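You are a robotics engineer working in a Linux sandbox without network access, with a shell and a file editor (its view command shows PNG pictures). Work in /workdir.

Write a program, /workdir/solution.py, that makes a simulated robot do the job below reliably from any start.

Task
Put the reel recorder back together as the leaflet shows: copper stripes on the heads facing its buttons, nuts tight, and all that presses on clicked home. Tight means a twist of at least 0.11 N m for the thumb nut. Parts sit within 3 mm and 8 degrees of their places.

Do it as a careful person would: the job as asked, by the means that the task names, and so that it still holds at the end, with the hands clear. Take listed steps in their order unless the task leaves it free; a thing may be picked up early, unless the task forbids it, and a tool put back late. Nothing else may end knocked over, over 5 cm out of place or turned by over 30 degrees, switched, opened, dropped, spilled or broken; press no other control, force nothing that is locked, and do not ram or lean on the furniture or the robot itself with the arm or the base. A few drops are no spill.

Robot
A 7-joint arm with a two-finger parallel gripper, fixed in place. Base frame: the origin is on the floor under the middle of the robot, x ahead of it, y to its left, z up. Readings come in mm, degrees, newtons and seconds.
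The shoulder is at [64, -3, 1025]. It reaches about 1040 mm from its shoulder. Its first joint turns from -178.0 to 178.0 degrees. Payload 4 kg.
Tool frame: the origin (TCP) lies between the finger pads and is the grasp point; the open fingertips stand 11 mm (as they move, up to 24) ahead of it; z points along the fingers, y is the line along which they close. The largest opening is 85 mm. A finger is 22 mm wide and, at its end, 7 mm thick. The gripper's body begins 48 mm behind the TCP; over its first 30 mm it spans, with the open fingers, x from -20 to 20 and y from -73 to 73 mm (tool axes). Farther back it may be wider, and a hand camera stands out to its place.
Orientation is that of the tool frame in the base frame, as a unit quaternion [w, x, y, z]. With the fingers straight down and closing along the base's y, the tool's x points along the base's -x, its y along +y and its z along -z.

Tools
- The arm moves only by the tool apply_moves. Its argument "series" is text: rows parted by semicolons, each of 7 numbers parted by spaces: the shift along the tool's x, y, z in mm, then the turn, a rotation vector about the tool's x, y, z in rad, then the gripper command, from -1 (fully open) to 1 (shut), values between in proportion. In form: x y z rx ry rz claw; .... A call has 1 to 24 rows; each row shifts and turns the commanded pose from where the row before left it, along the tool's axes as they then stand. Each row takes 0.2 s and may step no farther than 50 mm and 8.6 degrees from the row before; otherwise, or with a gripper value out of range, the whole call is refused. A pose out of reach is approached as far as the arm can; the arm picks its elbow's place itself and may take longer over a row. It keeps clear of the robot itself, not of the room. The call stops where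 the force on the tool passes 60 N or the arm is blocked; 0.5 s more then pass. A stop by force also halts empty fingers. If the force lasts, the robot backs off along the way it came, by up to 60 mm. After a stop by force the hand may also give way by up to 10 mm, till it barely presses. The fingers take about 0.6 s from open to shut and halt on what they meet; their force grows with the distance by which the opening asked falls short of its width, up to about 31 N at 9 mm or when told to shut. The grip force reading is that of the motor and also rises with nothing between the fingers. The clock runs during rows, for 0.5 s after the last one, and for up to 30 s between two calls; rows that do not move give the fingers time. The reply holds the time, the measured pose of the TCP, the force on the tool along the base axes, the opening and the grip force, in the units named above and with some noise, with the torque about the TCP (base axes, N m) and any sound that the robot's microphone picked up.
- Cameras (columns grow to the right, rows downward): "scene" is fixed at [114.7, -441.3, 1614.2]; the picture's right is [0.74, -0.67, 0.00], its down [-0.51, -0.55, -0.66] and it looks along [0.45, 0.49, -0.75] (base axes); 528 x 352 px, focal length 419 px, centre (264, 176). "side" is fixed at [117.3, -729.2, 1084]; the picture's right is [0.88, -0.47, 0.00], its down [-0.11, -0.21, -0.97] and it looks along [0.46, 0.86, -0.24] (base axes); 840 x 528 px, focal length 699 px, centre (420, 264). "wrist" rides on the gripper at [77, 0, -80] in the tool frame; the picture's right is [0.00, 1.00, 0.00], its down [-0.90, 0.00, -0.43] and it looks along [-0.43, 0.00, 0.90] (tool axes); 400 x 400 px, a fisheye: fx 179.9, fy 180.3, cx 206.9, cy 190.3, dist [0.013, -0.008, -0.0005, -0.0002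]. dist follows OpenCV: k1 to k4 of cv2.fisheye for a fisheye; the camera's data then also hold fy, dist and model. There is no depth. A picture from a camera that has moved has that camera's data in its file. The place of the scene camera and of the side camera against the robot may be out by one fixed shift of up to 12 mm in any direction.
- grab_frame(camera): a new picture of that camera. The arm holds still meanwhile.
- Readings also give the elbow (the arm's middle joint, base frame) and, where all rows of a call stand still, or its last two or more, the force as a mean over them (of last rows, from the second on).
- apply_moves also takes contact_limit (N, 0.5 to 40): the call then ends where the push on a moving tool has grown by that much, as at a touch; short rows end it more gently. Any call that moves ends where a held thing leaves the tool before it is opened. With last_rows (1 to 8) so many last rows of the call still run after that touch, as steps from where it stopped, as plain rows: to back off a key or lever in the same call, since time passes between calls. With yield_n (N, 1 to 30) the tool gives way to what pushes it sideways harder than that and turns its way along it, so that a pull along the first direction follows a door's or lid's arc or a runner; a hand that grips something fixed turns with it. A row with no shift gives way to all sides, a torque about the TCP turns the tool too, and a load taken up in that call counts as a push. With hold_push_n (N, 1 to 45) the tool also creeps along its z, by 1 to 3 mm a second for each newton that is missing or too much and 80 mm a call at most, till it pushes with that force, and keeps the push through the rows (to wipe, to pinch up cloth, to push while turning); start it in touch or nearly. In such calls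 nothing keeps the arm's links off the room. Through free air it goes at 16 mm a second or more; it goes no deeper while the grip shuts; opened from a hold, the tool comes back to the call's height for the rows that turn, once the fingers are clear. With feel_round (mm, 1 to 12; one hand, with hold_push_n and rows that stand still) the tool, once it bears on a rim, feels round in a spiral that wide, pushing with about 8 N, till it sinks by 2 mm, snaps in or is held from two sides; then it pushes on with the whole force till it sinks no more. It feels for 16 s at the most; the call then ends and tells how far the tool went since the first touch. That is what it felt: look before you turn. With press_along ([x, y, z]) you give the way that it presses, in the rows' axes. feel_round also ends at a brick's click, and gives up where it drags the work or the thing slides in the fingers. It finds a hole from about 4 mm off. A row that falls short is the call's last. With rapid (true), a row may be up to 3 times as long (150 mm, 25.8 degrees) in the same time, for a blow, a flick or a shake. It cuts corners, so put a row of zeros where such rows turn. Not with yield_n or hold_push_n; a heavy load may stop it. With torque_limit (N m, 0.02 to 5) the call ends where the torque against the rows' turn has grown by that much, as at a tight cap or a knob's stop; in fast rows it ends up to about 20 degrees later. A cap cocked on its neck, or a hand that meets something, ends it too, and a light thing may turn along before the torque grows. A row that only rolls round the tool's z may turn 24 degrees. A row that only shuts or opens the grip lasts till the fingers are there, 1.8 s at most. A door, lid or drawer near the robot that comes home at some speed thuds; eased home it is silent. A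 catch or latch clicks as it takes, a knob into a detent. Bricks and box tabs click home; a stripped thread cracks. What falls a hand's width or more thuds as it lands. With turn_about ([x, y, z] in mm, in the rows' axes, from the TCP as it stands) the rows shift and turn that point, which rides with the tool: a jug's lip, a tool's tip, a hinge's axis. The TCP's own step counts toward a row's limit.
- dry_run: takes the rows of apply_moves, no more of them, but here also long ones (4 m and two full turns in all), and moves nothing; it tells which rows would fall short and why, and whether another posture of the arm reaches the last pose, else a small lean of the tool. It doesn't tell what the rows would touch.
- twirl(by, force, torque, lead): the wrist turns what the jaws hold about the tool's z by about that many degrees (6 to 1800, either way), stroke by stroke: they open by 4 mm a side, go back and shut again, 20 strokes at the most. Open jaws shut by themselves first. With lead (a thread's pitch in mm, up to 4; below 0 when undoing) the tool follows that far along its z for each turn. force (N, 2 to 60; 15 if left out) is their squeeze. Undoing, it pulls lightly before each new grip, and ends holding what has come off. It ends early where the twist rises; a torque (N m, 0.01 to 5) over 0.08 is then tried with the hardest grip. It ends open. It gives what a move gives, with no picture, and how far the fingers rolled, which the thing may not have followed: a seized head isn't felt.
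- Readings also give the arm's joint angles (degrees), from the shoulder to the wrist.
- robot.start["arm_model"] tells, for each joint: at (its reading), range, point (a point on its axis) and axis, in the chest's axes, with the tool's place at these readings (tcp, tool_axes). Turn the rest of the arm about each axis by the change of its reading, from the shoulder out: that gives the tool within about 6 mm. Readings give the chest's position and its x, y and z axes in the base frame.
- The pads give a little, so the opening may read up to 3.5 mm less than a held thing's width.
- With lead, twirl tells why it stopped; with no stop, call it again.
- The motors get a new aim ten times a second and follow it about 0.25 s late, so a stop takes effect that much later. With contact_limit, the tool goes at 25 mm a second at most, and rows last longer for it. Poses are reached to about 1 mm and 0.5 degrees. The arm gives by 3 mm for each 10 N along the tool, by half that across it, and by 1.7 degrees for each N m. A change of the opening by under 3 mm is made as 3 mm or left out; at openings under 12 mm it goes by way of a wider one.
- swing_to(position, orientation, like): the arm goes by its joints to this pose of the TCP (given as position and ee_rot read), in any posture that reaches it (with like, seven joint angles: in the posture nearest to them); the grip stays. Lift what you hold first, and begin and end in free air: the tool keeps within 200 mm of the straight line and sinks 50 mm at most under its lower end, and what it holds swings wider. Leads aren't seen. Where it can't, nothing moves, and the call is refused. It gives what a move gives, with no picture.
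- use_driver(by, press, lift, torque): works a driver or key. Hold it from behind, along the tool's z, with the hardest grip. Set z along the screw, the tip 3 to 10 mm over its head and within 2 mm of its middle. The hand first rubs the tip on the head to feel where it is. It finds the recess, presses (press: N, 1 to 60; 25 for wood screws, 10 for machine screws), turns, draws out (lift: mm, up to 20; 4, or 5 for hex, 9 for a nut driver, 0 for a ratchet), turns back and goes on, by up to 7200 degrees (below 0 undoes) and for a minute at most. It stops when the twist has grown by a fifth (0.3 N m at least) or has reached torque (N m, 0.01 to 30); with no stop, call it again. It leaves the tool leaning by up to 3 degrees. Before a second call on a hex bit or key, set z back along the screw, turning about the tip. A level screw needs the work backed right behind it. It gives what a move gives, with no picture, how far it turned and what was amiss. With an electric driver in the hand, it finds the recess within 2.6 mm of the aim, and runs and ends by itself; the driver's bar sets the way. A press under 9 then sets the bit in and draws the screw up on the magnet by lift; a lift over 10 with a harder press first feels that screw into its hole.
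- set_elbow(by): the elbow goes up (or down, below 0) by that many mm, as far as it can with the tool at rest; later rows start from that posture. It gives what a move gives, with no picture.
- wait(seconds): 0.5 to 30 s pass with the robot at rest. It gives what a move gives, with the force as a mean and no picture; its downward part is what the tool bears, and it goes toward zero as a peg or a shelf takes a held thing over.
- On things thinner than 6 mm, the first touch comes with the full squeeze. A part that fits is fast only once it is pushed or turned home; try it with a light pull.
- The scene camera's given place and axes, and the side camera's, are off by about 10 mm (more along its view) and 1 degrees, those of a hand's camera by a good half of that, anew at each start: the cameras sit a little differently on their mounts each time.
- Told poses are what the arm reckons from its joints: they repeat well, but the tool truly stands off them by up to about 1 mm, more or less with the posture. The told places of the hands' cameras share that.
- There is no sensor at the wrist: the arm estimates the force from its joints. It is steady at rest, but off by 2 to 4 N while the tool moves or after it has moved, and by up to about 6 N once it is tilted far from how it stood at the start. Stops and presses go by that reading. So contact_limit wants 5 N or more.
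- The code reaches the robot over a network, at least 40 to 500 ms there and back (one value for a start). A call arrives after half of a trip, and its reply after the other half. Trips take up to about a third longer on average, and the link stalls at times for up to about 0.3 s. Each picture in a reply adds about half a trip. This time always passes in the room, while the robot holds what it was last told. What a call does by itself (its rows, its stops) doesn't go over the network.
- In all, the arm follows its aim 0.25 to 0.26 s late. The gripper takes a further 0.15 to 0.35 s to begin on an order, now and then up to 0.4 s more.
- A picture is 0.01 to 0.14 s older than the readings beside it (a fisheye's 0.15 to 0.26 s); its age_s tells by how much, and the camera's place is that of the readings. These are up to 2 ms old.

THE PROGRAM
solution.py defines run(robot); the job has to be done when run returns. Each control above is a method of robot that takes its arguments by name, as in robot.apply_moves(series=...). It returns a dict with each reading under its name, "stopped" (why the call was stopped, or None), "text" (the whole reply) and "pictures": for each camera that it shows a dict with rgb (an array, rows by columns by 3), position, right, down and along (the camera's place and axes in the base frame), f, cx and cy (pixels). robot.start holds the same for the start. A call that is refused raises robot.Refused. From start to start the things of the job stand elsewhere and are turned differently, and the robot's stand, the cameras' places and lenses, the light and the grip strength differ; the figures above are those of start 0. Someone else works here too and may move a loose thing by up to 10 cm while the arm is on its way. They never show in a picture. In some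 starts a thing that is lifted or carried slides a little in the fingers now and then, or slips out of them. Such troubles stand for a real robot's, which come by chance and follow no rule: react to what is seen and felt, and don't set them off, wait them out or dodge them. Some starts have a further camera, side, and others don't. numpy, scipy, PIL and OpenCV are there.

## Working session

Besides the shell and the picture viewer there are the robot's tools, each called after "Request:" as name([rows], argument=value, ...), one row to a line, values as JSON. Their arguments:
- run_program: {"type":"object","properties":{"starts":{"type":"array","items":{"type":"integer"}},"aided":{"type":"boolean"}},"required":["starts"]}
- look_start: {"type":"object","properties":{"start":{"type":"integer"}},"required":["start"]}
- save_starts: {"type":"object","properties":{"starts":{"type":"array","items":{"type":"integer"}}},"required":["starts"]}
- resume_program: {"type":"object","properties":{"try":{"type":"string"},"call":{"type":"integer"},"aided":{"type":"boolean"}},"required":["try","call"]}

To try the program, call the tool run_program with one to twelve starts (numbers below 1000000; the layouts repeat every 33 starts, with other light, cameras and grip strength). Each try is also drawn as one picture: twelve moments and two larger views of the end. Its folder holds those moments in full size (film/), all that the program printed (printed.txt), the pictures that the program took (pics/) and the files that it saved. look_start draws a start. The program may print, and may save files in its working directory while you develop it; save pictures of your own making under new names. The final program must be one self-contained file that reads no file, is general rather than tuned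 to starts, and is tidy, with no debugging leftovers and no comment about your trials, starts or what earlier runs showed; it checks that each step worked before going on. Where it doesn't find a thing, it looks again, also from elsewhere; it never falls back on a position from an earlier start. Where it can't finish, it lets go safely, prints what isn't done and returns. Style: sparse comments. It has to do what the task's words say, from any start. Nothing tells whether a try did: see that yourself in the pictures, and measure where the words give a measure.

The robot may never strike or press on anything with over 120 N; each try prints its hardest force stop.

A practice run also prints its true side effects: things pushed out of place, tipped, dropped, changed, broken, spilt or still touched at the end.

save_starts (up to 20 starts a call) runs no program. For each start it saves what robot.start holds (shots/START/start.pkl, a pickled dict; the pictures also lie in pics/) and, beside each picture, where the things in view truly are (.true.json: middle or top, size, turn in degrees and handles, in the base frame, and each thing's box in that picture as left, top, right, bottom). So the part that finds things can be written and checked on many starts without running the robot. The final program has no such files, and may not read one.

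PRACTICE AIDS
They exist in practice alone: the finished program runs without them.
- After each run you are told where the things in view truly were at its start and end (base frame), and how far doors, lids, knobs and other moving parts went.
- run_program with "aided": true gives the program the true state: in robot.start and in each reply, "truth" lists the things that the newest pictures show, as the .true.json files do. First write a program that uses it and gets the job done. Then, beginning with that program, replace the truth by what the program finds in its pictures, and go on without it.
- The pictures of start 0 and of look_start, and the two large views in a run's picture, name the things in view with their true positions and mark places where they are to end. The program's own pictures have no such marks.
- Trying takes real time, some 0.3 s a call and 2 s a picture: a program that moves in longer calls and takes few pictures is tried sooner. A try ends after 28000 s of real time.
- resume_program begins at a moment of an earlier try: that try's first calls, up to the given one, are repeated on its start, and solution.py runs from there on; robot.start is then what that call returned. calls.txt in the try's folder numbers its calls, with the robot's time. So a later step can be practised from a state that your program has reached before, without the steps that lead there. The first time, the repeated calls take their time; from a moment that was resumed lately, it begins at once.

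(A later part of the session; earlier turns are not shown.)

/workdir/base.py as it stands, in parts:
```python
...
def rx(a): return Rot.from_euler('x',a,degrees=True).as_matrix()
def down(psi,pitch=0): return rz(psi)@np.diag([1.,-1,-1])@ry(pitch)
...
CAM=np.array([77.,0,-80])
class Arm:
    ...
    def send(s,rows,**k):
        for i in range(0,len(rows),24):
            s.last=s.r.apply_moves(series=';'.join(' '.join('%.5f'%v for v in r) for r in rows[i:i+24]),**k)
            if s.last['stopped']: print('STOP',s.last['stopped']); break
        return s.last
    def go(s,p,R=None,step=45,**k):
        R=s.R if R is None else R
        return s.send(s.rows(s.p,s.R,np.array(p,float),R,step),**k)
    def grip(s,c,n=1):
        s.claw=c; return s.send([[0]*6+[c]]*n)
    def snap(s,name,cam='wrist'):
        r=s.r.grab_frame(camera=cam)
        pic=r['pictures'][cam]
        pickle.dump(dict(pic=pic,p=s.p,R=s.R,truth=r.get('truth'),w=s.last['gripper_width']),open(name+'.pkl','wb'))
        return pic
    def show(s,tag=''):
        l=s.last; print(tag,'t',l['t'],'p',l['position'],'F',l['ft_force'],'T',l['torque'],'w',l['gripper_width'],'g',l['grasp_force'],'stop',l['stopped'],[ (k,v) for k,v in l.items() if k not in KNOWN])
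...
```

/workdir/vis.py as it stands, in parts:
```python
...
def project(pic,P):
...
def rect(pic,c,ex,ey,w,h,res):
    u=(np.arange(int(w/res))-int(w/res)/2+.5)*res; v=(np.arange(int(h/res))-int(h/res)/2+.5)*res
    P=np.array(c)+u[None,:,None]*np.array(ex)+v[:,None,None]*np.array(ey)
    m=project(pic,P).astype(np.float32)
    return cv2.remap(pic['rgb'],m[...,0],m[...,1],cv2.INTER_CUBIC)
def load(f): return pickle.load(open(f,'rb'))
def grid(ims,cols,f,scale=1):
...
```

View /workdir/v/a.png

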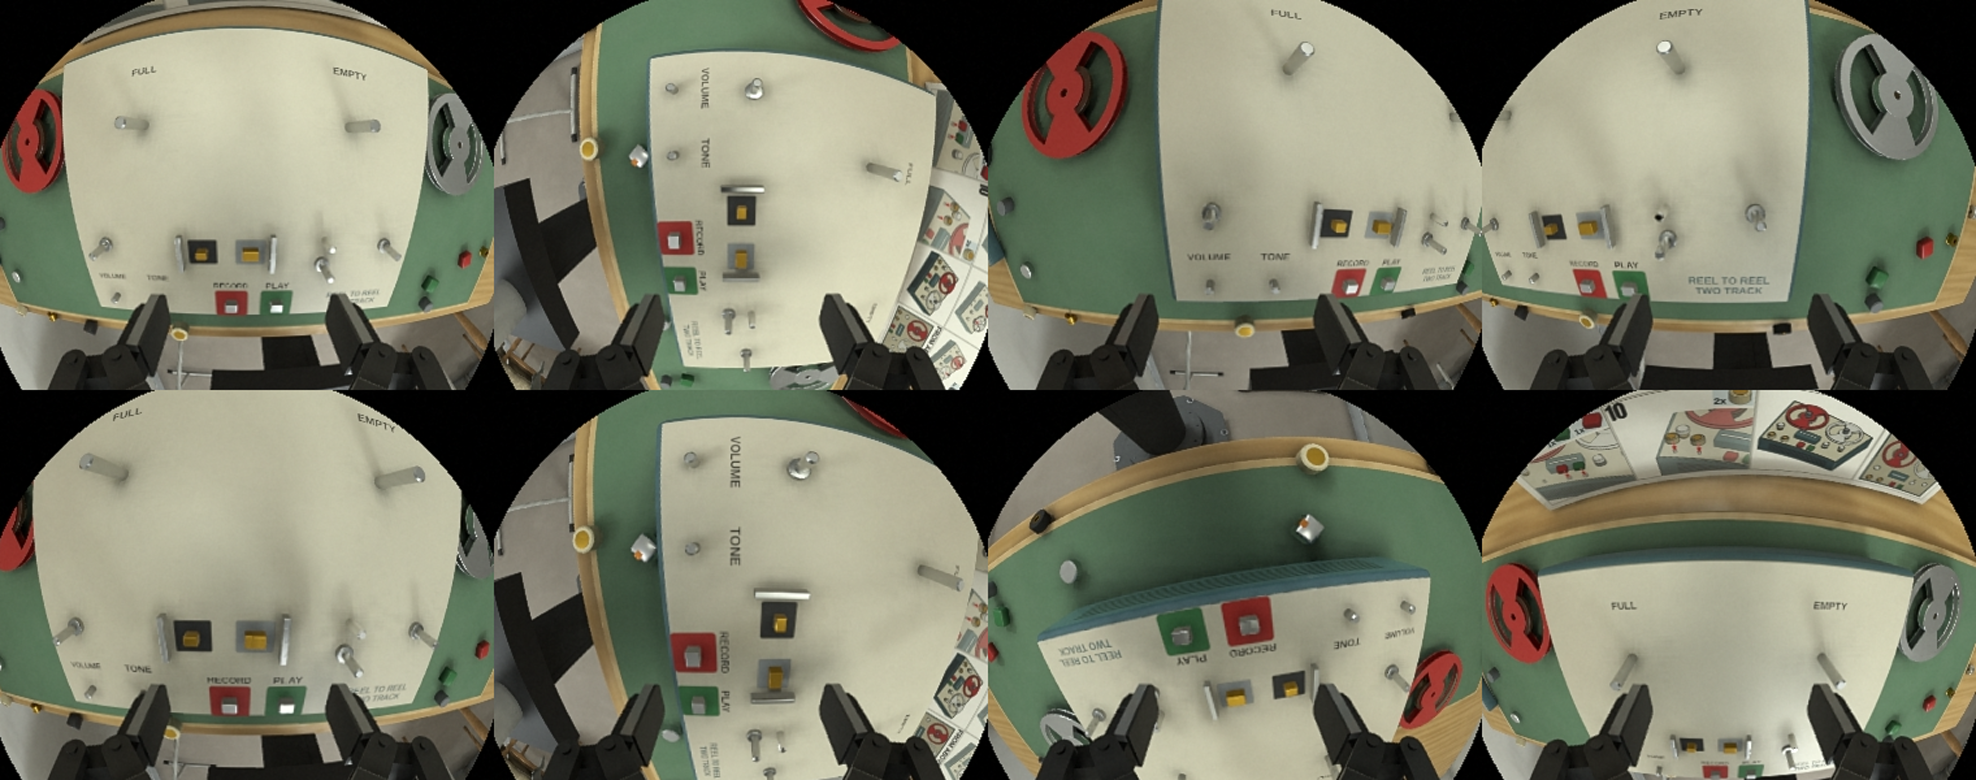

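View /workdir/v/b.png

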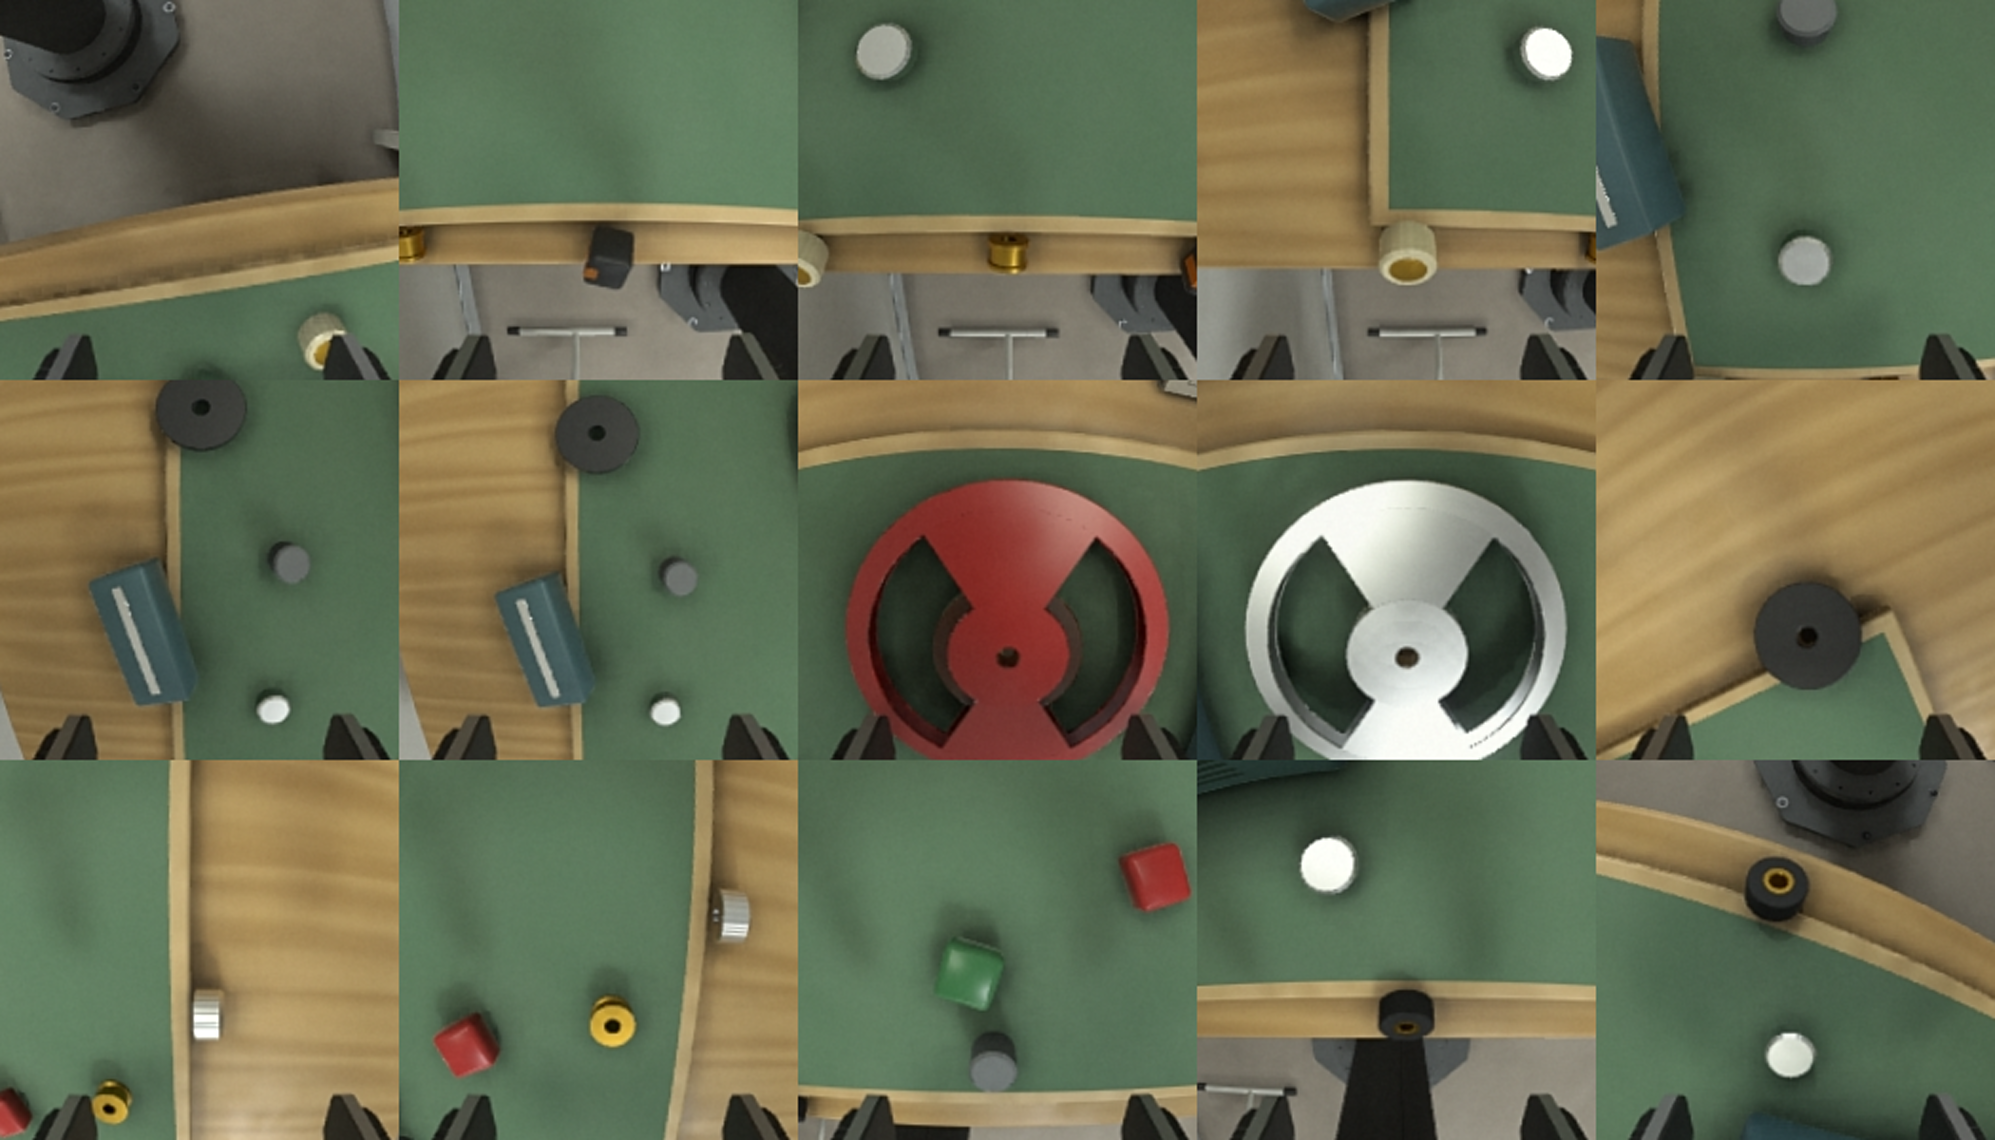

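```bash
cd /workdir; cat > ba0.py <<'E'
from vis import *
from scipy.optimize import least_squares
from scipy.spatial.transform import Rotation as Rot
import sys
d='runs/004_start0/'
D=[load(d+'deck%d.pkl'%k) for k in range(12)]
for x in D[:3]:
    p=x['pic'];A=np.array([p['right'],p['down'],p['along']])
    print(np.round(x['R'].T@(p['position']-x['p']),2),np.round(A@x['R'],4).tolist())
def fix(p,c):
    A=np.array([p['right'],p['down'],p['along']]); q=dict(p)
    q['position']=p['position']+A.T@c[:3]
    q['right'],q['down'],q['along']=Rot.from_rotvec(c[3:6]/100).as_matrix()@A
    q['f']=p['f']*(1+c[6]/100);q['fy']=p['fy']*(1+c[6]/100);q['cx']=p['cx']+c[7];q['cy']=p['cy']+c[8]
    q['dist']=np.array(p['dist'])+[c[9]/100,0,0,0]
    return q
if __name__=='__main__':
    c=np.zeros(10); z=820
    grid([rect(fix(D[k]['pic'],c),[570,150,z],[0,-1,0],[-1,0,0],330,270,0.5) for k in [0,1,2,3,8,10]],3,'v/a.png')
E
python3 ba0.py
```

```text
[ 75.86  -1.1  -80.35] [[-0.0, 1.0, 0.0006], [-0.9021, 0.0003, -0.4313], [-0.4313, -0.0005, 0.9021]]
[ 76.28  -1.1  -80.71] [[0.0003, 1.0, -0.0002], [-0.9027, 0.0003, -0.4302], [-0.4302, 0.0003, 0.9027]]
[ 76.26  -1.41 -80.52] [[0.0019, 1.0, -0.0007], [-0.9032, 0.0014, -0.429], [-0.429, 0.0015, 0.9032]]
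```

View /workdir/v/a.png

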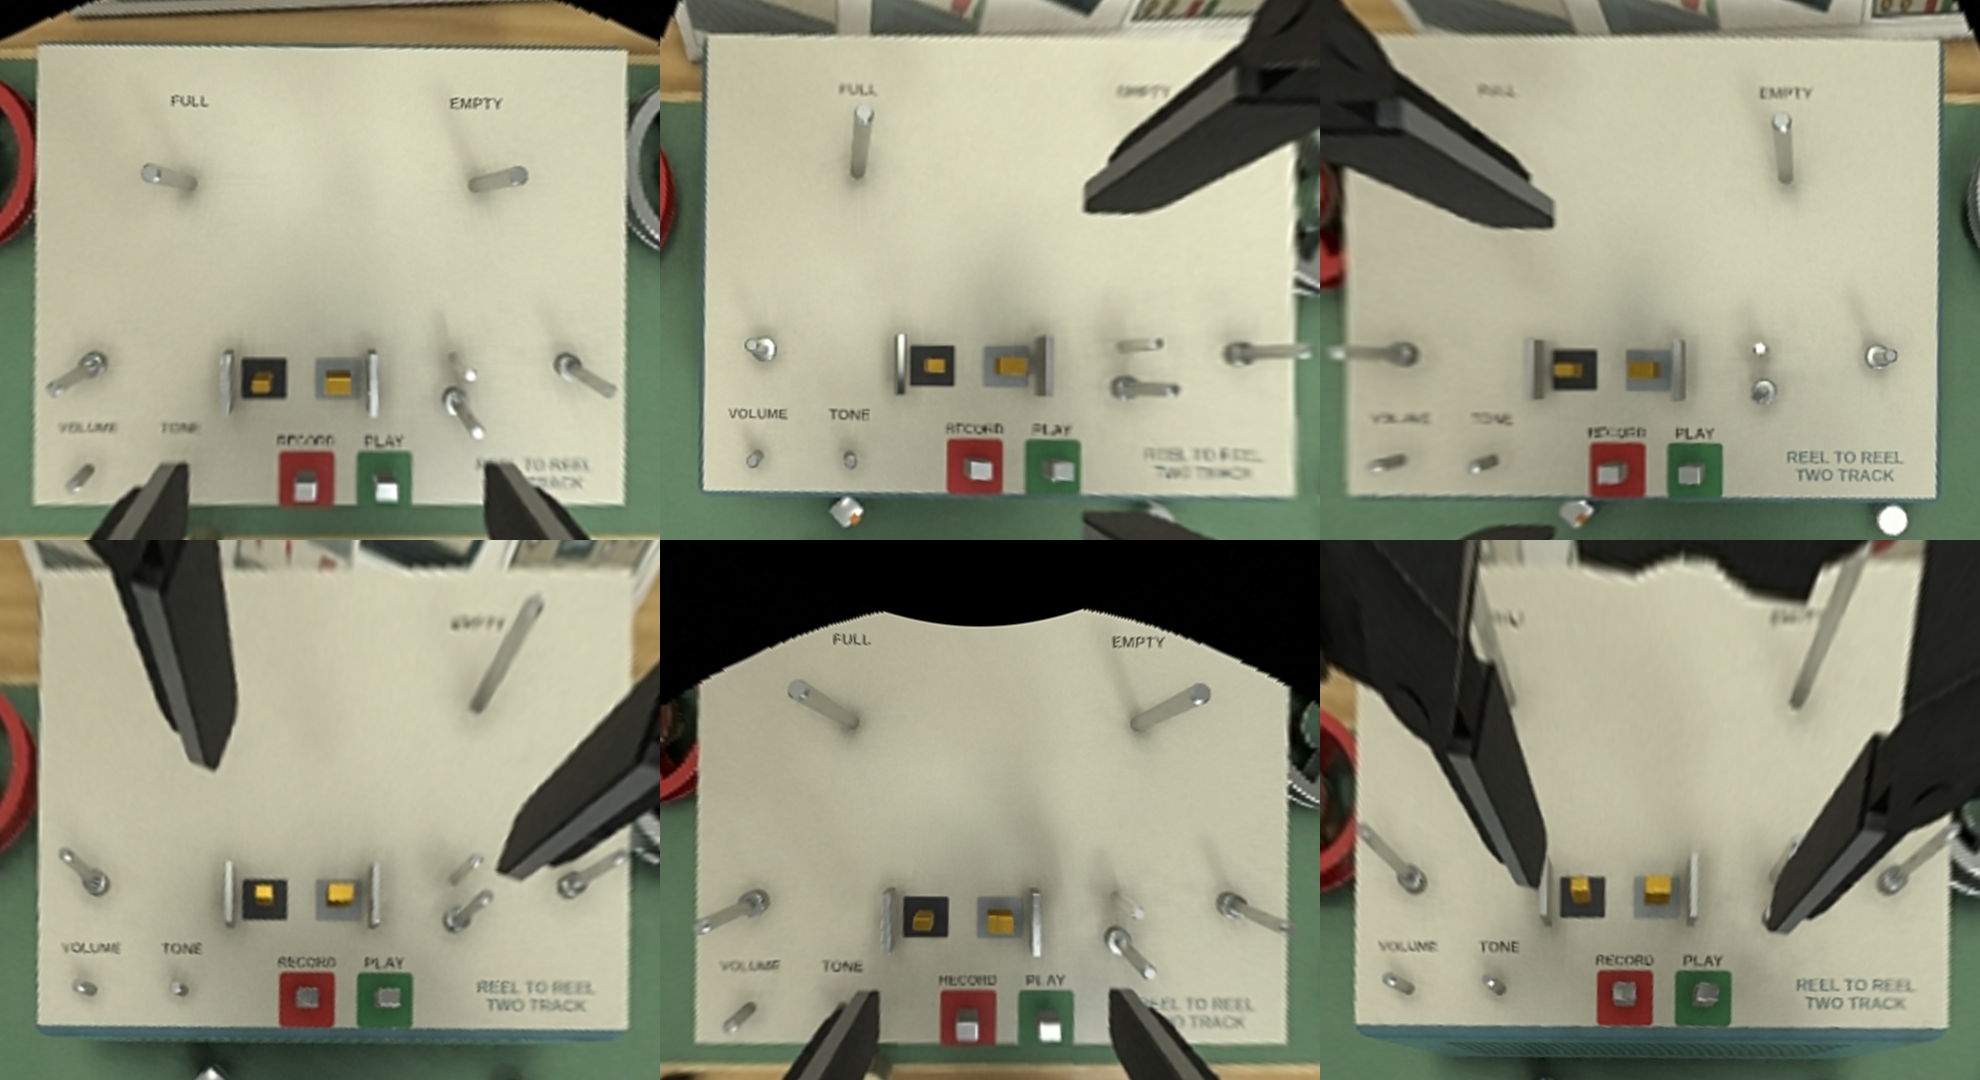

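```bash
cd /workdir; cat > ba1.py <<'E'
from ba0 import *
from scipy import ndimage as ni
np.set_printoptions(precision=2,suppress=True,linewidth=160)
pics=[x['pic'] for x in D]
mx=np.percentile([p['rgb'].max(2) for p in pics],80,axis=0)
free=ni.binary_erosion(mx>75,iterations=5)
# rectangles: u0,u1,v0,v1
rects=np.array([[-148,148,-115,115],[-26.5,1,-114,-87],[12.5,39.5,-114,-87],[-45,-23,-61,-41],[-8,14,-61,-41]],float)
def samples():
    out=[]
    for i in range(5):
        for side in range(4):
            if i in(1,2) and side==2: continue
            for t in np.linspace(.12,.88,30 if i==0 else 6):
                if i==0 and side==2 and .38<t<.66: continue
                out.append((i,side,t))
    return np.array(out)
S=samples();I=S[:,0].astype(int);SD=S[:,1].astype(int);T=S[:,2]
def pts(rects,pose,dt=0):
    r=rects[I];t=T+dt
    u=np.where(SD<2,r[np.arange(len(I)),SD],r[:,0]+t*(r[:,1]-r[:,0]))
    v=np.where(SD>=2,r[np.arange(len(I)),SD],r[:,2]+t*(r[:,3]-r[:,2]))
    a=np.radians(pose[3]);c,s=np.cos(a),np.sin(a)
    return np.stack([pose[0]+c*u-s*v,pose[1]+s*u+c*v,0*u+pose[2]],-1)
def search(pic,q,n,span):
    t=np.arange(-span,span+.01,.25)
    m=(q[:,None]+t[None,:,None]*n[:,None]).astype(np.float32)
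    prof=cv2.remap(pic['rgb'].astype(np.float32),m[...,0],m[...,1],cv2.INTER_LINEAR)
    g=ni.gaussian_filter1d(prof.sum(2),3,axis=1,order=1,mode='nearest')
    return t,g
def unpack(x):
    r=x[14:].reshape(5,4).copy(); r[0,0]=-r[0,1]; r[0,2]=-r[0,3]
    return x[:10],x[10:14],r
x=np.r_[np.zeros(10),570,150,821,-90,rects.ravel()]
for it,span in enumerate([9,6,4,3,2,2]):
    c,pose,r=unpack(x);obs=[]
    for p in pics:
        f=fix(p,c);q=project(f,pts(r,pose));tg=project(f,pts(r,pose,.01))-q;tg/=np.linalg.norm(tg,axis=1)[:,None]
        n=np.stack([-tg[:,1],tg[:,0]],1)
        cen=pts(np.repeat(np.repeat((r[:,[0,2]]+r[:,[1,3]])/2,2,1),1,0),pose)
        n*=np.sign(((q-project(f,cen))*n).sum(1))[:,None]
        t,g=search(p,q,n,span); g=g*np.where(I==0,-1,1)[:,None]
        k=g.argmax(1);ok=(k>0)&(k<len(t)-1)&(g.max(1)>4)
        qi=np.clip(np.round(q).astype(int),0,399);ok&=free[qi[:,1],qi[:,0]]&(q.min(1)>4)&(q.max(1)<395)
        obs.append((ok,q+t[k][:,None]*n,n))
    def res(x):
        c,pose,r=unpack(x);P=pts(r,pose)
        return np.concatenate([((project(fix(p,c),P)-o)*n).sum(1)[ok] for p,(ok,o,n) in zip(pics,obs)]+[c/np.array([5,5,5,1,1,1,1,2,2,1])*.3,(x[14:]-rects.ravel())*.01])
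    s=least_squares(res,x,loss='cauchy',f_scale=max(.3,span/8));x=s.x
    print(span,len(s.fun),np.median(abs(s.fun)),x[:14])
print(unpack(x)[2])
J=s.jac;print('sd',np.sqrt(np.diag(np.linalg.inv(J.T@J)))[:14]*.25)
i=0
for ok,o,n in obs:
    e=s.fun[i:i+ok.sum()];i+=ok.sum();print(ok.sum(),np.median(abs(e)).round(2),end=' | ')
np.save('cal0.npy',x)
E
python3 ba1.py
```

```text
[ 75.86  -1.1  -80.35] [[-0.0, 1.0, 0.0006], [-0.9021, 0.0003, -0.4313], [-0.4313, -0.0005, 0.9021]]
[ 76.28  -1.1  -80.71] [[0.0003, 1.0, -0.0002], [-0.9027, 0.0003, -0.4302], [-0.4302, 0.0003, 0.9027]]
[ 76.26  -1.41 -80.52] [[0.0019, 1.0, -0.0007], [-0.9032, 0.0014, -0.429], [-0.429, 0.0015, 0.9032]]
9 1915 0.25305378845949256 [ -2.36   4.78 -16.33  -0.18  -0.38   0.2    0.27  -0.72   0.    -0.35 570.89 149.51 839.45 -90.1 ]
6 1849 0.24214535783632826 [ -2.23   5.66 -18.65  -0.33  -0.35   0.19   0.28  -0.69  -0.43  -0.39 570.9  149.5  841.98 -90.1 ]
4 1880 0.23791023146257048 [ -2.24   5.07 -17.63  -0.37  -0.28   0.17   0.31  -0.82  -0.6   -0.43 570.92 149.51 840.82 -90.09]
3 1898 0.238731845683411 [ -2.23   5.85 -19.3   -0.4   -0.33   0.16   0.33  -0.74  -0.66  -0.44 570.93 149.52 842.68 -90.08]
2 1873 0.23848276568137922 [ -2.23   6.13 -19.94  -0.41  -0.28   0.15   0.36  -0.85  -0.71  -0.47 570.91 149.53 843.37 -90.08]
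2 1881 0.247094311727174 [ -2.21   6.46 -20.66  -0.4   -0.28   0.16   0.37  -0.83  -0.71  -0.47 570.91 149.53 844.14 -90.09]
[[-145.09  145.09 -112.39  112.39]
 [ -25.49    1.7  -115.92  -85.78]
 [  12.58   39.76 -105.51  -85.72]
 [ -43.89  -21.99  -60.06  -40.21]
 [  -8.04   19.56  -60.44  -39.93]]
sd [0.06 1.77 3.67 0.12 0.17 0.03 0.13 0.3  0.22 0.08 0.04 0.03 4.11 0.02]
178 0.5 | 175 0.25 | 182 0.23 | 167 0.25 | 129 0.24 | 130 0.25 | 134 0.25 | 146 0.25 | 134 0.24 | 158 0.25 | 140 0.23 | 178 0.24 | 
```

```bash
cd /workdir; cat > e3.py <<'E'
def run(robot):
    a=Arm(robot)
    a.go([450,200,1000],down(20))
    k=0
    def view(t,psi,pitch,roll=0,dist=60):
        nonlocal k
        R=down(psi,pitch)@rx(roll)
        a.go(np.array(t)-R[:,2]*dist,R); a.grip(a.claw); a.snap('deck%d'%k); k+=1
    T=[510,150,821]
    for psi,pitch,roll in [(0,0,0),(0,25,0),(0,-25,0),(0,0,25),(0,0,-25),(90,0,0),(90,25,0),(90,-25,0),(170,0,0),(170,25,0),(-90,0,0),(-90,25,0),(-90,-25,0)]:
        view(T,psi,pitch,roll,85)
    a.go([480,150,930],down(170))
    for y in [275,215,150,85,25]:
        R=down(150,-28); a.go(np.array([470,y,868])-R@CAM*[1,1,0]+[-25,0,0],R); a.grip(-1); a.snap('low%d'%y)
    a.go([520,150,930],down(0))
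    for y in [275,215,150,85,25]:
        R=down(0,-28); a.go(np.array([500,y,872])-R@CAM*[1,1,0]+[45,0,0],R); a.grip(-1); a.snap('lowb%d'%y)
    a.go([560,150,930],down(0)); a.grip(1)
    for (x,y,z) in [(570,150,821),(520,400,749),(650,680,740)]:
        a.go([a.p[0],a.p[1],930]);a.go([x,y,930],down(0)); a.go([x,y,z+24+10],down(0)); a.grip(1,3); a.show('above'); a.snap('touch%d'%z)
        a.send([[0,0,1,0,0,0,1]]*20,contact_limit=6); a.show('touch'); print(a.last['text'])
        a.grip(1,3); a.show('rest')
        for i in range(4):
            a.send([[0,0,1.5,0,0,0,1],[0]*6+[1],[0]*6+[1]]); a.show('more')
        for i in range(5):
            a.send([[0,0,-2,0,0,0,1],[0]*6+[1],[0]*6+[1]]); a.show('less')
        a.go(a.p+[0,0,30])
E
cat base.py e3.py > solution.py
```

```text
(no output)
```

Request:
run_program(starts=[0])

```text
start 0: the program ran to its end; ended at 175 s after 127 calls; force stops 0; side effects: none; picture: runs/005_start0/film.png
truly, at the start (base frame, mm): reel recorder deck middle [570.0, 150.0, 804.0], turned -90.0 degrees; reel table middle [613.0, 591.0, 754.0], turned -72.0 degrees; full tape reel middle [635.0, 405.0, 767.0], turned -90.0 degrees; guide roller middle [351.0, 495.0, 748.0], turned 88.0 degrees; reel table middle [728.0, -272.0, 752.0], turned 59.0 degrees; empty tape reel middle [635.0, -105.0, 767.0], turned -90.0 degrees; guide roller middle [484.0, -271.0, 755.0], turned 7.0 degrees; pinch roller middle [353.0, -21.0, 751.0], turned 109.0 degrees; reel keeper middle [532.0, 543.0, 759.0], turned -143.0 degrees; control knob middle [350.0, 594.0, 753.0], turned 0.0 degrees; reel keeper middle [392.0, -143.0, 759.0], turned -166.0 degrees; control knob middle [365.0, 237.0, 757.0], turned -92.0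 degrees; thumb nut middle [436.0, 542.0, 755.0], turned 73.0 degrees; thumb nut middle [529.0, -319.0, 751.0], turned -166.0 degrees; thumb nut middle [416.0, 8.0, 755.0], turned 37.0 degrees; erase head middle [346.0, 399.0, 754.0], turned 166.0 degrees
truly, at the end (base frame, mm): reel recorder deck middle [570.0, 150.0, 804.0], turned -90.0 degrees; reel table middle [613.0, 591.0, 754.0], turned -72.0 degrees; full tape reel middle [635.0, 405.0, 767.0], turned -90.0 degrees; guide roller middle [351.0, 495.0, 748.0], turned 88.0 degrees; reel table middle [728.0, -272.0, 752.0], turned 59.0 degrees; empty tape reel middle [635.0, -105.0, 767.0], turned -90.0 degrees; guide roller middle [484.0, -271.0, 755.0], turned 7.0 degrees; pinch roller middle [353.0, -21.0, 751.0], turned 109.0 degrees; reel keeper middle [532.0, 543.0, 759.0], turned -143.0 degrees; control knob middle [350.0, 594.0, 753.0], turned 0.0 degrees; reel keeper middle [392.0, -143.0, 759.0], turned -166.0 degrees; control knob middle [365.0, 237.0, 757.0], turned -92.0 degrees; thumb nut middle [436.0, 542.0, 755.0], turned 73.0 degrees; thumb nut middle [529.0, -319.0, 751.0], turned -166.0 degrees; thumb nut middle [416.0, 8.0, 755.0], turned 37.0 degrees; erase head middle [346.0, 399.0, 754.0], turned 167.0 degrees
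-1.75, 2.14])]
less t 142.0 p [520.2, 399.5, 773.4] F [1.7, -1.0, -0.9] T [0.0, 0.09, -0.09] w 0.0 g 25.5 stop None [('mean force', [1.78, -0.89, -0.81])]
less t 143.4 p [520.1, 399.4, 775.8] F [2.1, -0.6, -1.1] T [0.02, 0.23, -0.11] w 0.0 g 25.6 stop None [('mean force', [2.02, -0.74, -1.04])]
less t 144.7 p [520.0, 399.4, 777.8] F [1.6, -0.2, -0.9] T [-0.03, 0.26, 0.0] w 0.0 g 24.7 stop None [('mean force', [1.52, -0.36, -1.01])]
above t 153.6 p [563.1, 496.2, 928.2] F [0.4, -0.6, -1.9] T [0.09, 0.03, -0.19] w 0.0 g 24.8 stop None [('mean force', [0.36, -0.54, -1.75])]
touch t 158.7 p [563.9, 496.4, 907.5] F [0.2, 0.0, -3.5] T [-0.09, -0.08, 0.05] w 0.0 g 24.8 stop None []
t: 158.7
position: [563.9, 496.4, 907.5]
ee_rot: [-0.004, 1.0, 0.002, 0.003]
ft_force: [0.2, 0.0, -3.5]
torque: [-0.09, -0.08, 0.05]
gripper_width: 0.0
grasp_force: 24.8
joint angles: [45.7, 68.9, 12.3, 13.5, -11.7, 97.4, -42.6]
elbow: [338.1, 277.9, 1174.9]
joints allow a turn about the tool's z of: [130.0, -220.0]
chest position: [-0.1, -0.1, 1024.7]
chest axes: [[1.0, 0.0, 0.0], [0.0, 1.0, 0.0], [0.0, 0.0, 1.0]]
rest t 160.0 p [563.9, 496.4, 907.8] F [0.2, 0.0, -3.4] T [-0.1, -0.09, 0.04] w 0.0 g 24.9 stop None [('mean force', [0.23, 0.01, -3.51])]
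more t 161.3 p [564.1, 496.3, 906.4] F [0.0, 0.4, -3.2] T [-0.16, -0.1, 0.06] w 0.0 g 25.0 stop None [('mean force', [0.13, 0.43, -3.32])]
more t 162.7 p [564.0, 496.3, 904.7] F [0.6, 1.1, -3.2] T [-0.27, 0.05, -0.03] w 0.0 g 25.4 stop None [('mean force', [0.56, 0.99, -3.12])]
more t 164.0 p [563.9, 496.1, 903.4] F [0.4, 1.0, -3.2] T [-0.17, 0.0, 0.07] w 0.0 g 25.6 stop None [('mean force', [0.52, 0.9, -3.23])]
more t 165.3 p [563.8, 496.2, 901.8] F [0.2, 1.1, -3.4] T [-0.23, 0.06, 0.0] w 0.0 g 24.8 stop None [('mean force', [0.25, 1.12, -3.36])]
less t 166.6 p [564.0, 496.3, 903.4] F [0.2, 0.7, -3.4] T [-0.11, -0.09, -0.06] w 0.0 g 25.2 stop None [('mean force', [0.16, 0.68, -3.37])]
less t 167.9 p [563.9, 496.2, 905.5] F [0.0, 0.6, -3.5] T [-0.18, -0.13, -0.03] w 0.0 g 25.2 stop None [('mean force', [0.03, 0.67, -3.45])]
less t 169.2 p [564.0, 496.1, 907.5] F [0.6, -0.1, -3.2] T [-0.23, 0.13, 0.08] w 0.0 g 25.2 stop None [('mean force', [0.52, -0.08, -3.27])]
less t 170.7 p [563.7, 496.2, 909.7] F [0.2, 0.4, -2.5] T [-0.18, 0.09, 0.07] w 0.0 g 24.7 stop None [('mean force', [0.21, 0.19, -2.64])]
less t 172.0 p [563.6, 496.2, 911.4] F [0.5, -0.3, -2.1] T [-0.16, 0.05, -0.09] w 0.0 g 25.0 stop None [('mean force', [0.55, -0.27, -1.94])]
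```

```bash
cd /workdir; grep -E "^(above|touch|rest|more|less)" runs/005_start0/printed.txt | head -24 | cut -c1-110; sed -e 's/D=\[load.*/D=[load(d+"deck%d.pkl"%k) for k in range(12)][1:]+[load("runs\/005_start0\/deck%d.pkl"%k) for k in range(13)]/' -i ba0.py; python3 ba1.py; python3 -c "
from vis import *
d='runs/005_start0/'
grid([load(d+'%s%d.pkl'%(n,k))['pic']['rgb'][0:200,100:310] for n in ['low','lowb'] for k in [275,215,150,85,25]],5,'v/a.png',1.9)
"
```

```text
above t 104.4 p [570.5, 150.8, 855.2] F [0.6, -0.1, -1.6] T [-0.14, 0.11, -0.09] w 0.0 g 25.0 stop None [('mea
touch t 107.8 p [570.3, 151.0, 848.4] F [0.1, 0.2, -0.9] T [-0.13, 0.11, -0.01] w 0.0 g 24.8 stop stopped in r
rest t 109.1 p [570.5, 151.1, 848.4] F [0.3, 0.3, -1.6] T [-0.12, 0.07, -0.01] w 0.0 g 25.5 stop None [('mean 
more t 110.4 p [570.5, 151.1, 848.4] F [-0.1, 0.2, 0.9] T [-0.13, 0.09, -0.02] w 0.0 g 24.8 stop None [('mean 
more t 111.7 p [570.4, 151.1, 848.4] F [-1.1, -0.4, 4.7] T [-0.12, 0.2, -0.02] w 0.0 g 25.4 stop None [('mean 
more t 113.0 p [570.4, 151.1, 848.4] F [-1.8, -0.3, 6.7] T [-0.17, 0.23, -0.01] w 0.0 g 24.8 stop None [('mean
more t 114.3 p [570.5, 151.1, 848.4] F [-2.8, -0.7, 9.7] T [-0.17, 0.28, -0.01] w 0.0 g 25.3 stop None [('mean
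less t 115.6 p [570.5, 151.1, 848.4] F [-2.0, -0.5, 5.8] T [-0.14, 0.07, -0.03] w 0.0 g 25.7 stop None [('mean
less t 116.9 p [570.5, 151.1, 848.4] F [-0.6, -0.1, 3.1] T [-0.13, 0.17, -0.01] w 0.0 g 24.5 stop None [('mean
less t 118.2 p [570.4, 151.1, 848.4] F [0.5, 0.3, -1.3] T [-0.12, 0.1, -0.02] w 0.0 g 24.6 stop None [('mean f
less t 119.5 p [570.5, 151.1, 850.4] F [1.0, 0.1, -1.1] T [0.01, 0.05, -0.01] w 0.0 g 24.9 stop None [('mean f
less t 120.8 p [570.3, 151.1, 852.4] F [1.5, -0.2, -0.7] T [0.01, 0.07, -0.09] w 0.0 g 24.8 stop None [('mean 
above t 127.6 p [519.9, 399.6, 783.6] F [1.7, -0.8, -1.6] T [0.02, 0.07, 0.02] w 0.0 g 25.2 stop None [('mean 
touch t 131.6 p [520.0, 399.4, 773.4] F [1.7, -1.0, -0.9] T [0.0, 0.1, -0.08] w 0.0 g 25.0 stop stopped in row
rest t 132.8 p [520.2, 399.5, 773.4] F [1.7, -1.0, -1.1] T [0.0, 0.07, -0.08] w 0.0 g 25.1 stop None [('mean f
more t 134.1 p [520.2, 399.5, 773.4] F [0.7, -1.8, 2.1] T [-0.04, 0.07, -0.08] w 0.0 g 24.9 stop None [('mean 
more t 135.4 p [520.2, 399.5, 773.3] F [0.1, -2.2, 3.7] T [-0.07, 0.06, -0.1] w 0.0 g 20.9 stop None [('mean f
more t 136.8 p [520.1, 399.6, 773.3] F [-0.4, -2.7, 5.2] T [-0.07, 0.07, -0.1] w 0.0 g 20.7 stop None [('mean 
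more t 138.1 p [520.1, 399.6, 773.3] F [-1.5, -3.8, 8.4] T [-0.08, 0.07, -0.11] w 0.0 g 21.6 stop None [('mean
less t 139.4 p [520.2, 399.6, 773.3] F [-0.4, -2.7, 5.4] T [-0.08, 0.05, -0.1] w 0.0 g 20.8 stop None [('mean 
less t 140.7 p [520.2, 399.6, 773.3] F [0.8, -2.0, 2.2] T [-0.01, 0.09, -0.11] w 0.0 g 24.8 stop None [('mean 
less t 142.0 p [520.2, 399.5, 773.4] F [1.7, -1.0, -0.9] T [0.0, 0.09, -0.09] w 0.0 g 25.5 stop None [('mean f
less t 143.4 p [520.1, 399.4, 775.8] F [2.1, -0.6, -1.1] T [0.02, 0.23, -0.11] w 0.0 g 25.6 stop None [('mean 
less t 144.7 p [520.0, 399.4, 777.8] F [1.6, -0.2, -0.9] T [-0.03, 0.26, 0.0] w 0.0 g 24.7 stop None [('mean f
[ 76.28  -1.1  -80.71] [[0.0003, 1.0, -0.0002], [-0.9027, 0.0003, -0.4302], [-0.4302, 0.0003, 0.9027]]
[ 76.26  -1.41 -80.52] [[0.0019, 1.0, -0.0007], [-0.9032, 0.0014, -0.429], [-0.429, 0.0015, 0.9032]]
[ 76.19  -1.24 -80.7 ] [[-0.0024, 1.0, 0.0004], [-0.9035, -0.0021, -0.4285], [-0.4285, -0.0014, 0.9036]]
9 3944 0.2022807765205057 [ -2.39  -1.68  -1.95  -0.07  -0.62   0.21  -0.09  -0.28   0.31  -0.09 570.95 149.55 824.09 -90.1 ]
6 3861 0.20738723689950045 [ -2.31  -1.84  -2.1   -0.19  -0.62   0.18  -0.02  -0.25  -0.02  -0.14 570.95 149.52 824.05 -90.12]
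4 3891 0.23303314710860057 [ -2.3   -1.9   -2.13  -0.2   -0.68   0.18  -0.    -0.14  -0.07  -0.15 570.95 149.53 824.02 -90.12]
3 3923 0.23772081376917129 [ -2.32  -1.96  -2.07  -0.24  -0.71   0.17   0.01  -0.09  -0.17  -0.17 570.95 149.53 823.97 -90.12]
2 3900 0.23880504421165083 [ -2.3   -1.95  -2.04  -0.24  -0.74   0.17   0.02  -0.03  -0.17  -0.17 570.95 149.53 823.99 -90.12]
2 3909 0.24381202236608782 [ -2.31  -1.95  -2.04  -0.23  -0.72   0.17   0.    -0.07  -0.15  -0.16 570.94 149.53 823.99 -90.12]
[[-145.07  145.07 -112.55  112.55]
 [ -25.46    1.67 -115.06  -85.88]
 [  12.62   39.79 -100.66  -85.85]
 [ -43.88  -22.01  -60.18  -40.3 ]
 [  -8.08   19.29  -60.47  -39.98]]
sd [0.04 0.06 0.1  0.08 0.12 0.02 0.05 0.21 0.15 0.04 0.03 0.02 0.05 0.02]
177 0.24 | 178 0.02 | 166 0.24 | 131 0.26 | 131 0.25 | 135 0.27 | 146 0.24 | 135 0.25 | 159 0.25 | 139 0.24 | 177 0.25 | 182 0.01 | 180 0.25 | 152 0.02 | 166 0.24 | 173 0.24 | 184 0.24 | 165 0.24 | 167 0.25 | 171 0.25 | 144 0.24 | 182 0.25 | 168 0.01 | 171 0.02 | 
```

View /workdir/v/a.png

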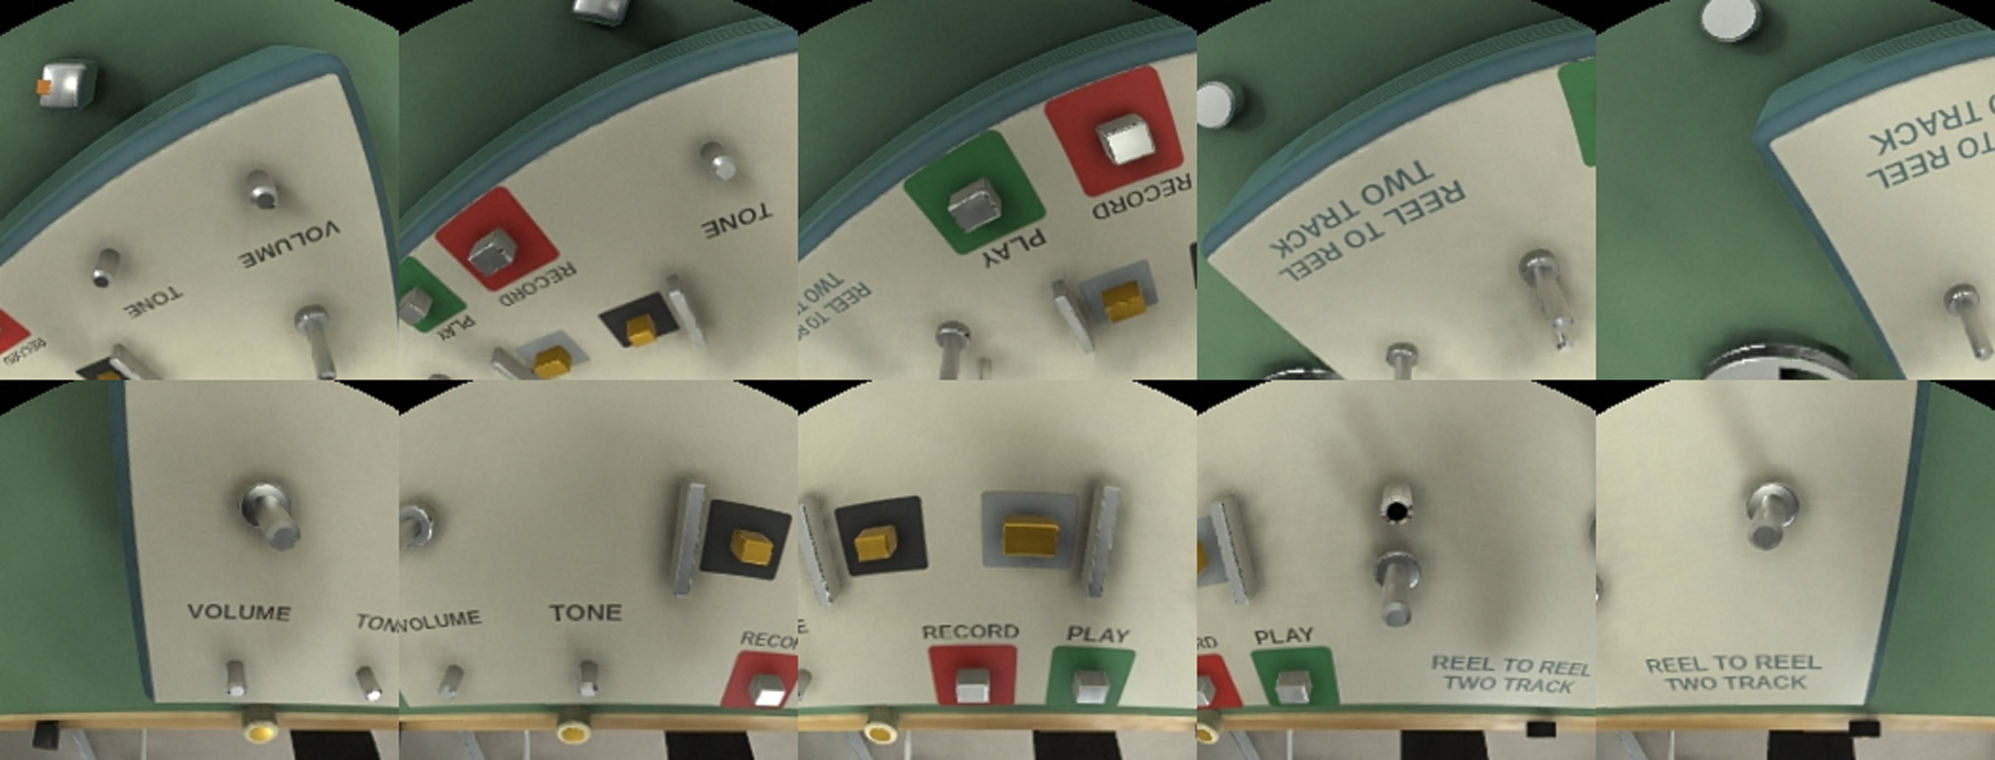

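```bash
cd /workdir; cat > post.py <<'E'
from vis import *
import io,contextlib
with contextlib.redirect_stdout(io.StringIO()):
    from ba0 import fix,D
from scipy import ndimage as ni
from scipy.optimize import minimize
x=np.load('cal0.npy');c=x[:10];pose=x[10:14]
pics=[d['pic'] for d in D]+[load('runs/005_start0/%s%d.pkl'%(n,k))['pic'] for n in ['low','lowb'] for k in [275,215,150,85,25]]
mx=np.percentile([p['rgb'].max(2) for p in pics],80,axis=0)
free=ni.binary_erosion(mx>75,iterations=4)
F=[fix(p,c) for p in pics]
a=np.radians(pose[3]);eu=np.array([np.cos(a),np.sin(a),0]);ev=np.array([-np.sin(a),np.cos(a),0])
def W(u,v,h): return pose[:3]+eu*u+ev*v+np.array([0,0,h])
def stack(u,v,h,w,hh,res,mode='mean'):
    acc=0;ws=0;acc2=0
    for f in F:
        im=rect(f,W(u,v,h),eu,-ev,w,hh,res).astype(float)
        m=rect(dict(f,rgb=free.astype(np.float32)),W(u,v,h),eu,-ev,w,hh,res)>.9
        d=W(u,v,h)-f['position'];wt=m*(abs(d[2])/np.linalg.norm(d)**2*100)**2
        acc=acc+im*wt[...,None];ws=ws+wt
    return (acc/(ws[...,None]+1e-9)).clip(0,255).astype(np.uint8)
if __name__=='__main__':
    im=stack(0,0,0,300,240,0.2)
    for u in range(-140,150,20):
        cv2.line(im,(750+u*5,0),(750+u*5,15),(255,0,0));cv2.putText(im,str(u),(735+u*5,30),0,.5,(255,0,0))
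    for v in range(-100,120,20):
        cv2.line(im,(0,600-v*5),(15,600-v*5),(255,0,0));cv2.putText(im,str(v),(20,605-v*5),0,.5,(255,0,0))
    grid([im],1,'v/a.png')
E
python3 post.py
```

```text
(no output)
```

View /workdir/v/a.png

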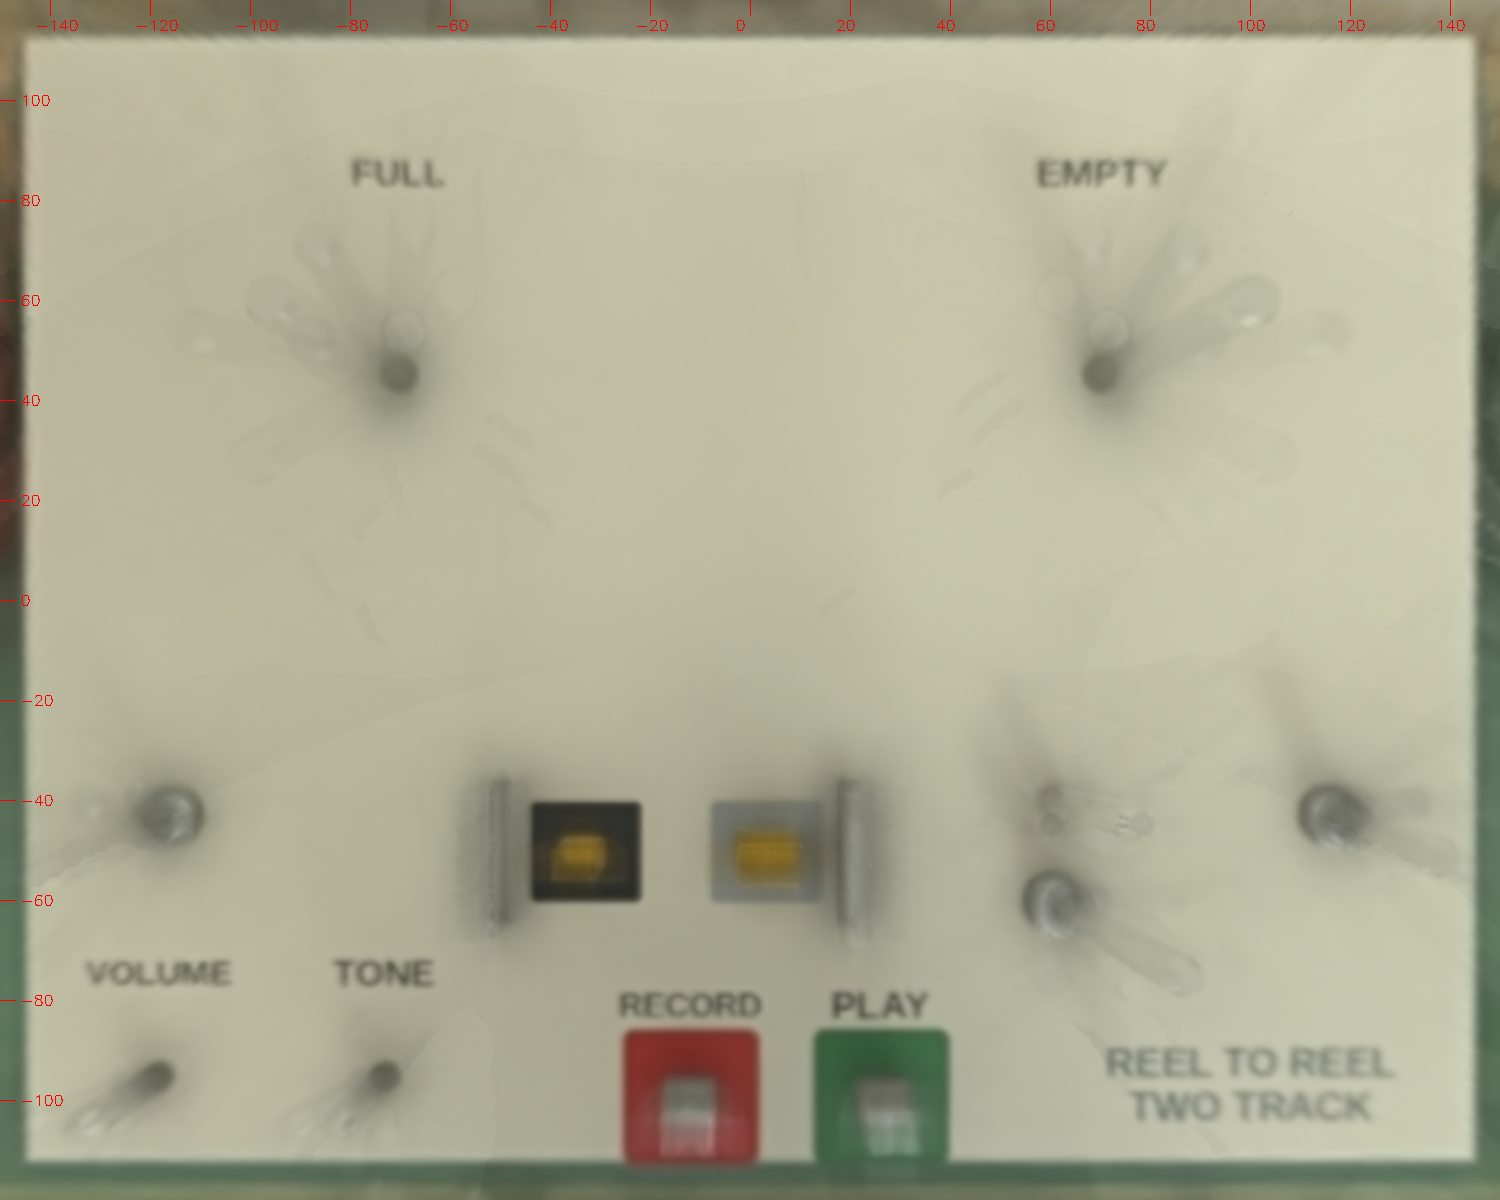

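```bash
cd /workdir; cat > post2.py <<'E'
from post import *
feats=dict(spL=(-70,45,range(30,42,2)),gL=(-115,-43,range(20,32,2)),pinch=(60,-60,range(20,32,2)),knob=(-73,-95,range(6,18,2)),but=(-12,-99.5,range(4,16,2)),erase=(-33,-50,range(4,16,2)),rec=(3,-50,range(4,16,2)),rail=(19.5,-50,range(6,18,2)),cap=(60,-40,range(14,26,2)))
ims=[]
for n,(u,v,hs) in feats.items():
    for h in hs:
        im=stack(u,v,h,24,24,0.15) if n!='rail' else stack(u,v,h,40,40,.25)
        cv2.putText(im,f'{n} {h}',(2,12),0,.45,(255,0,0)); im[80,70:91:4]=im[70:91:4,80]=(255,0,0); ims.append(im)
ims=[ims[(i%9)*6+i//9] for i in range(54)]
grid(ims,9,'v/a.png',1.2)
E
python3 post2.py
```

```text
(no output)
```

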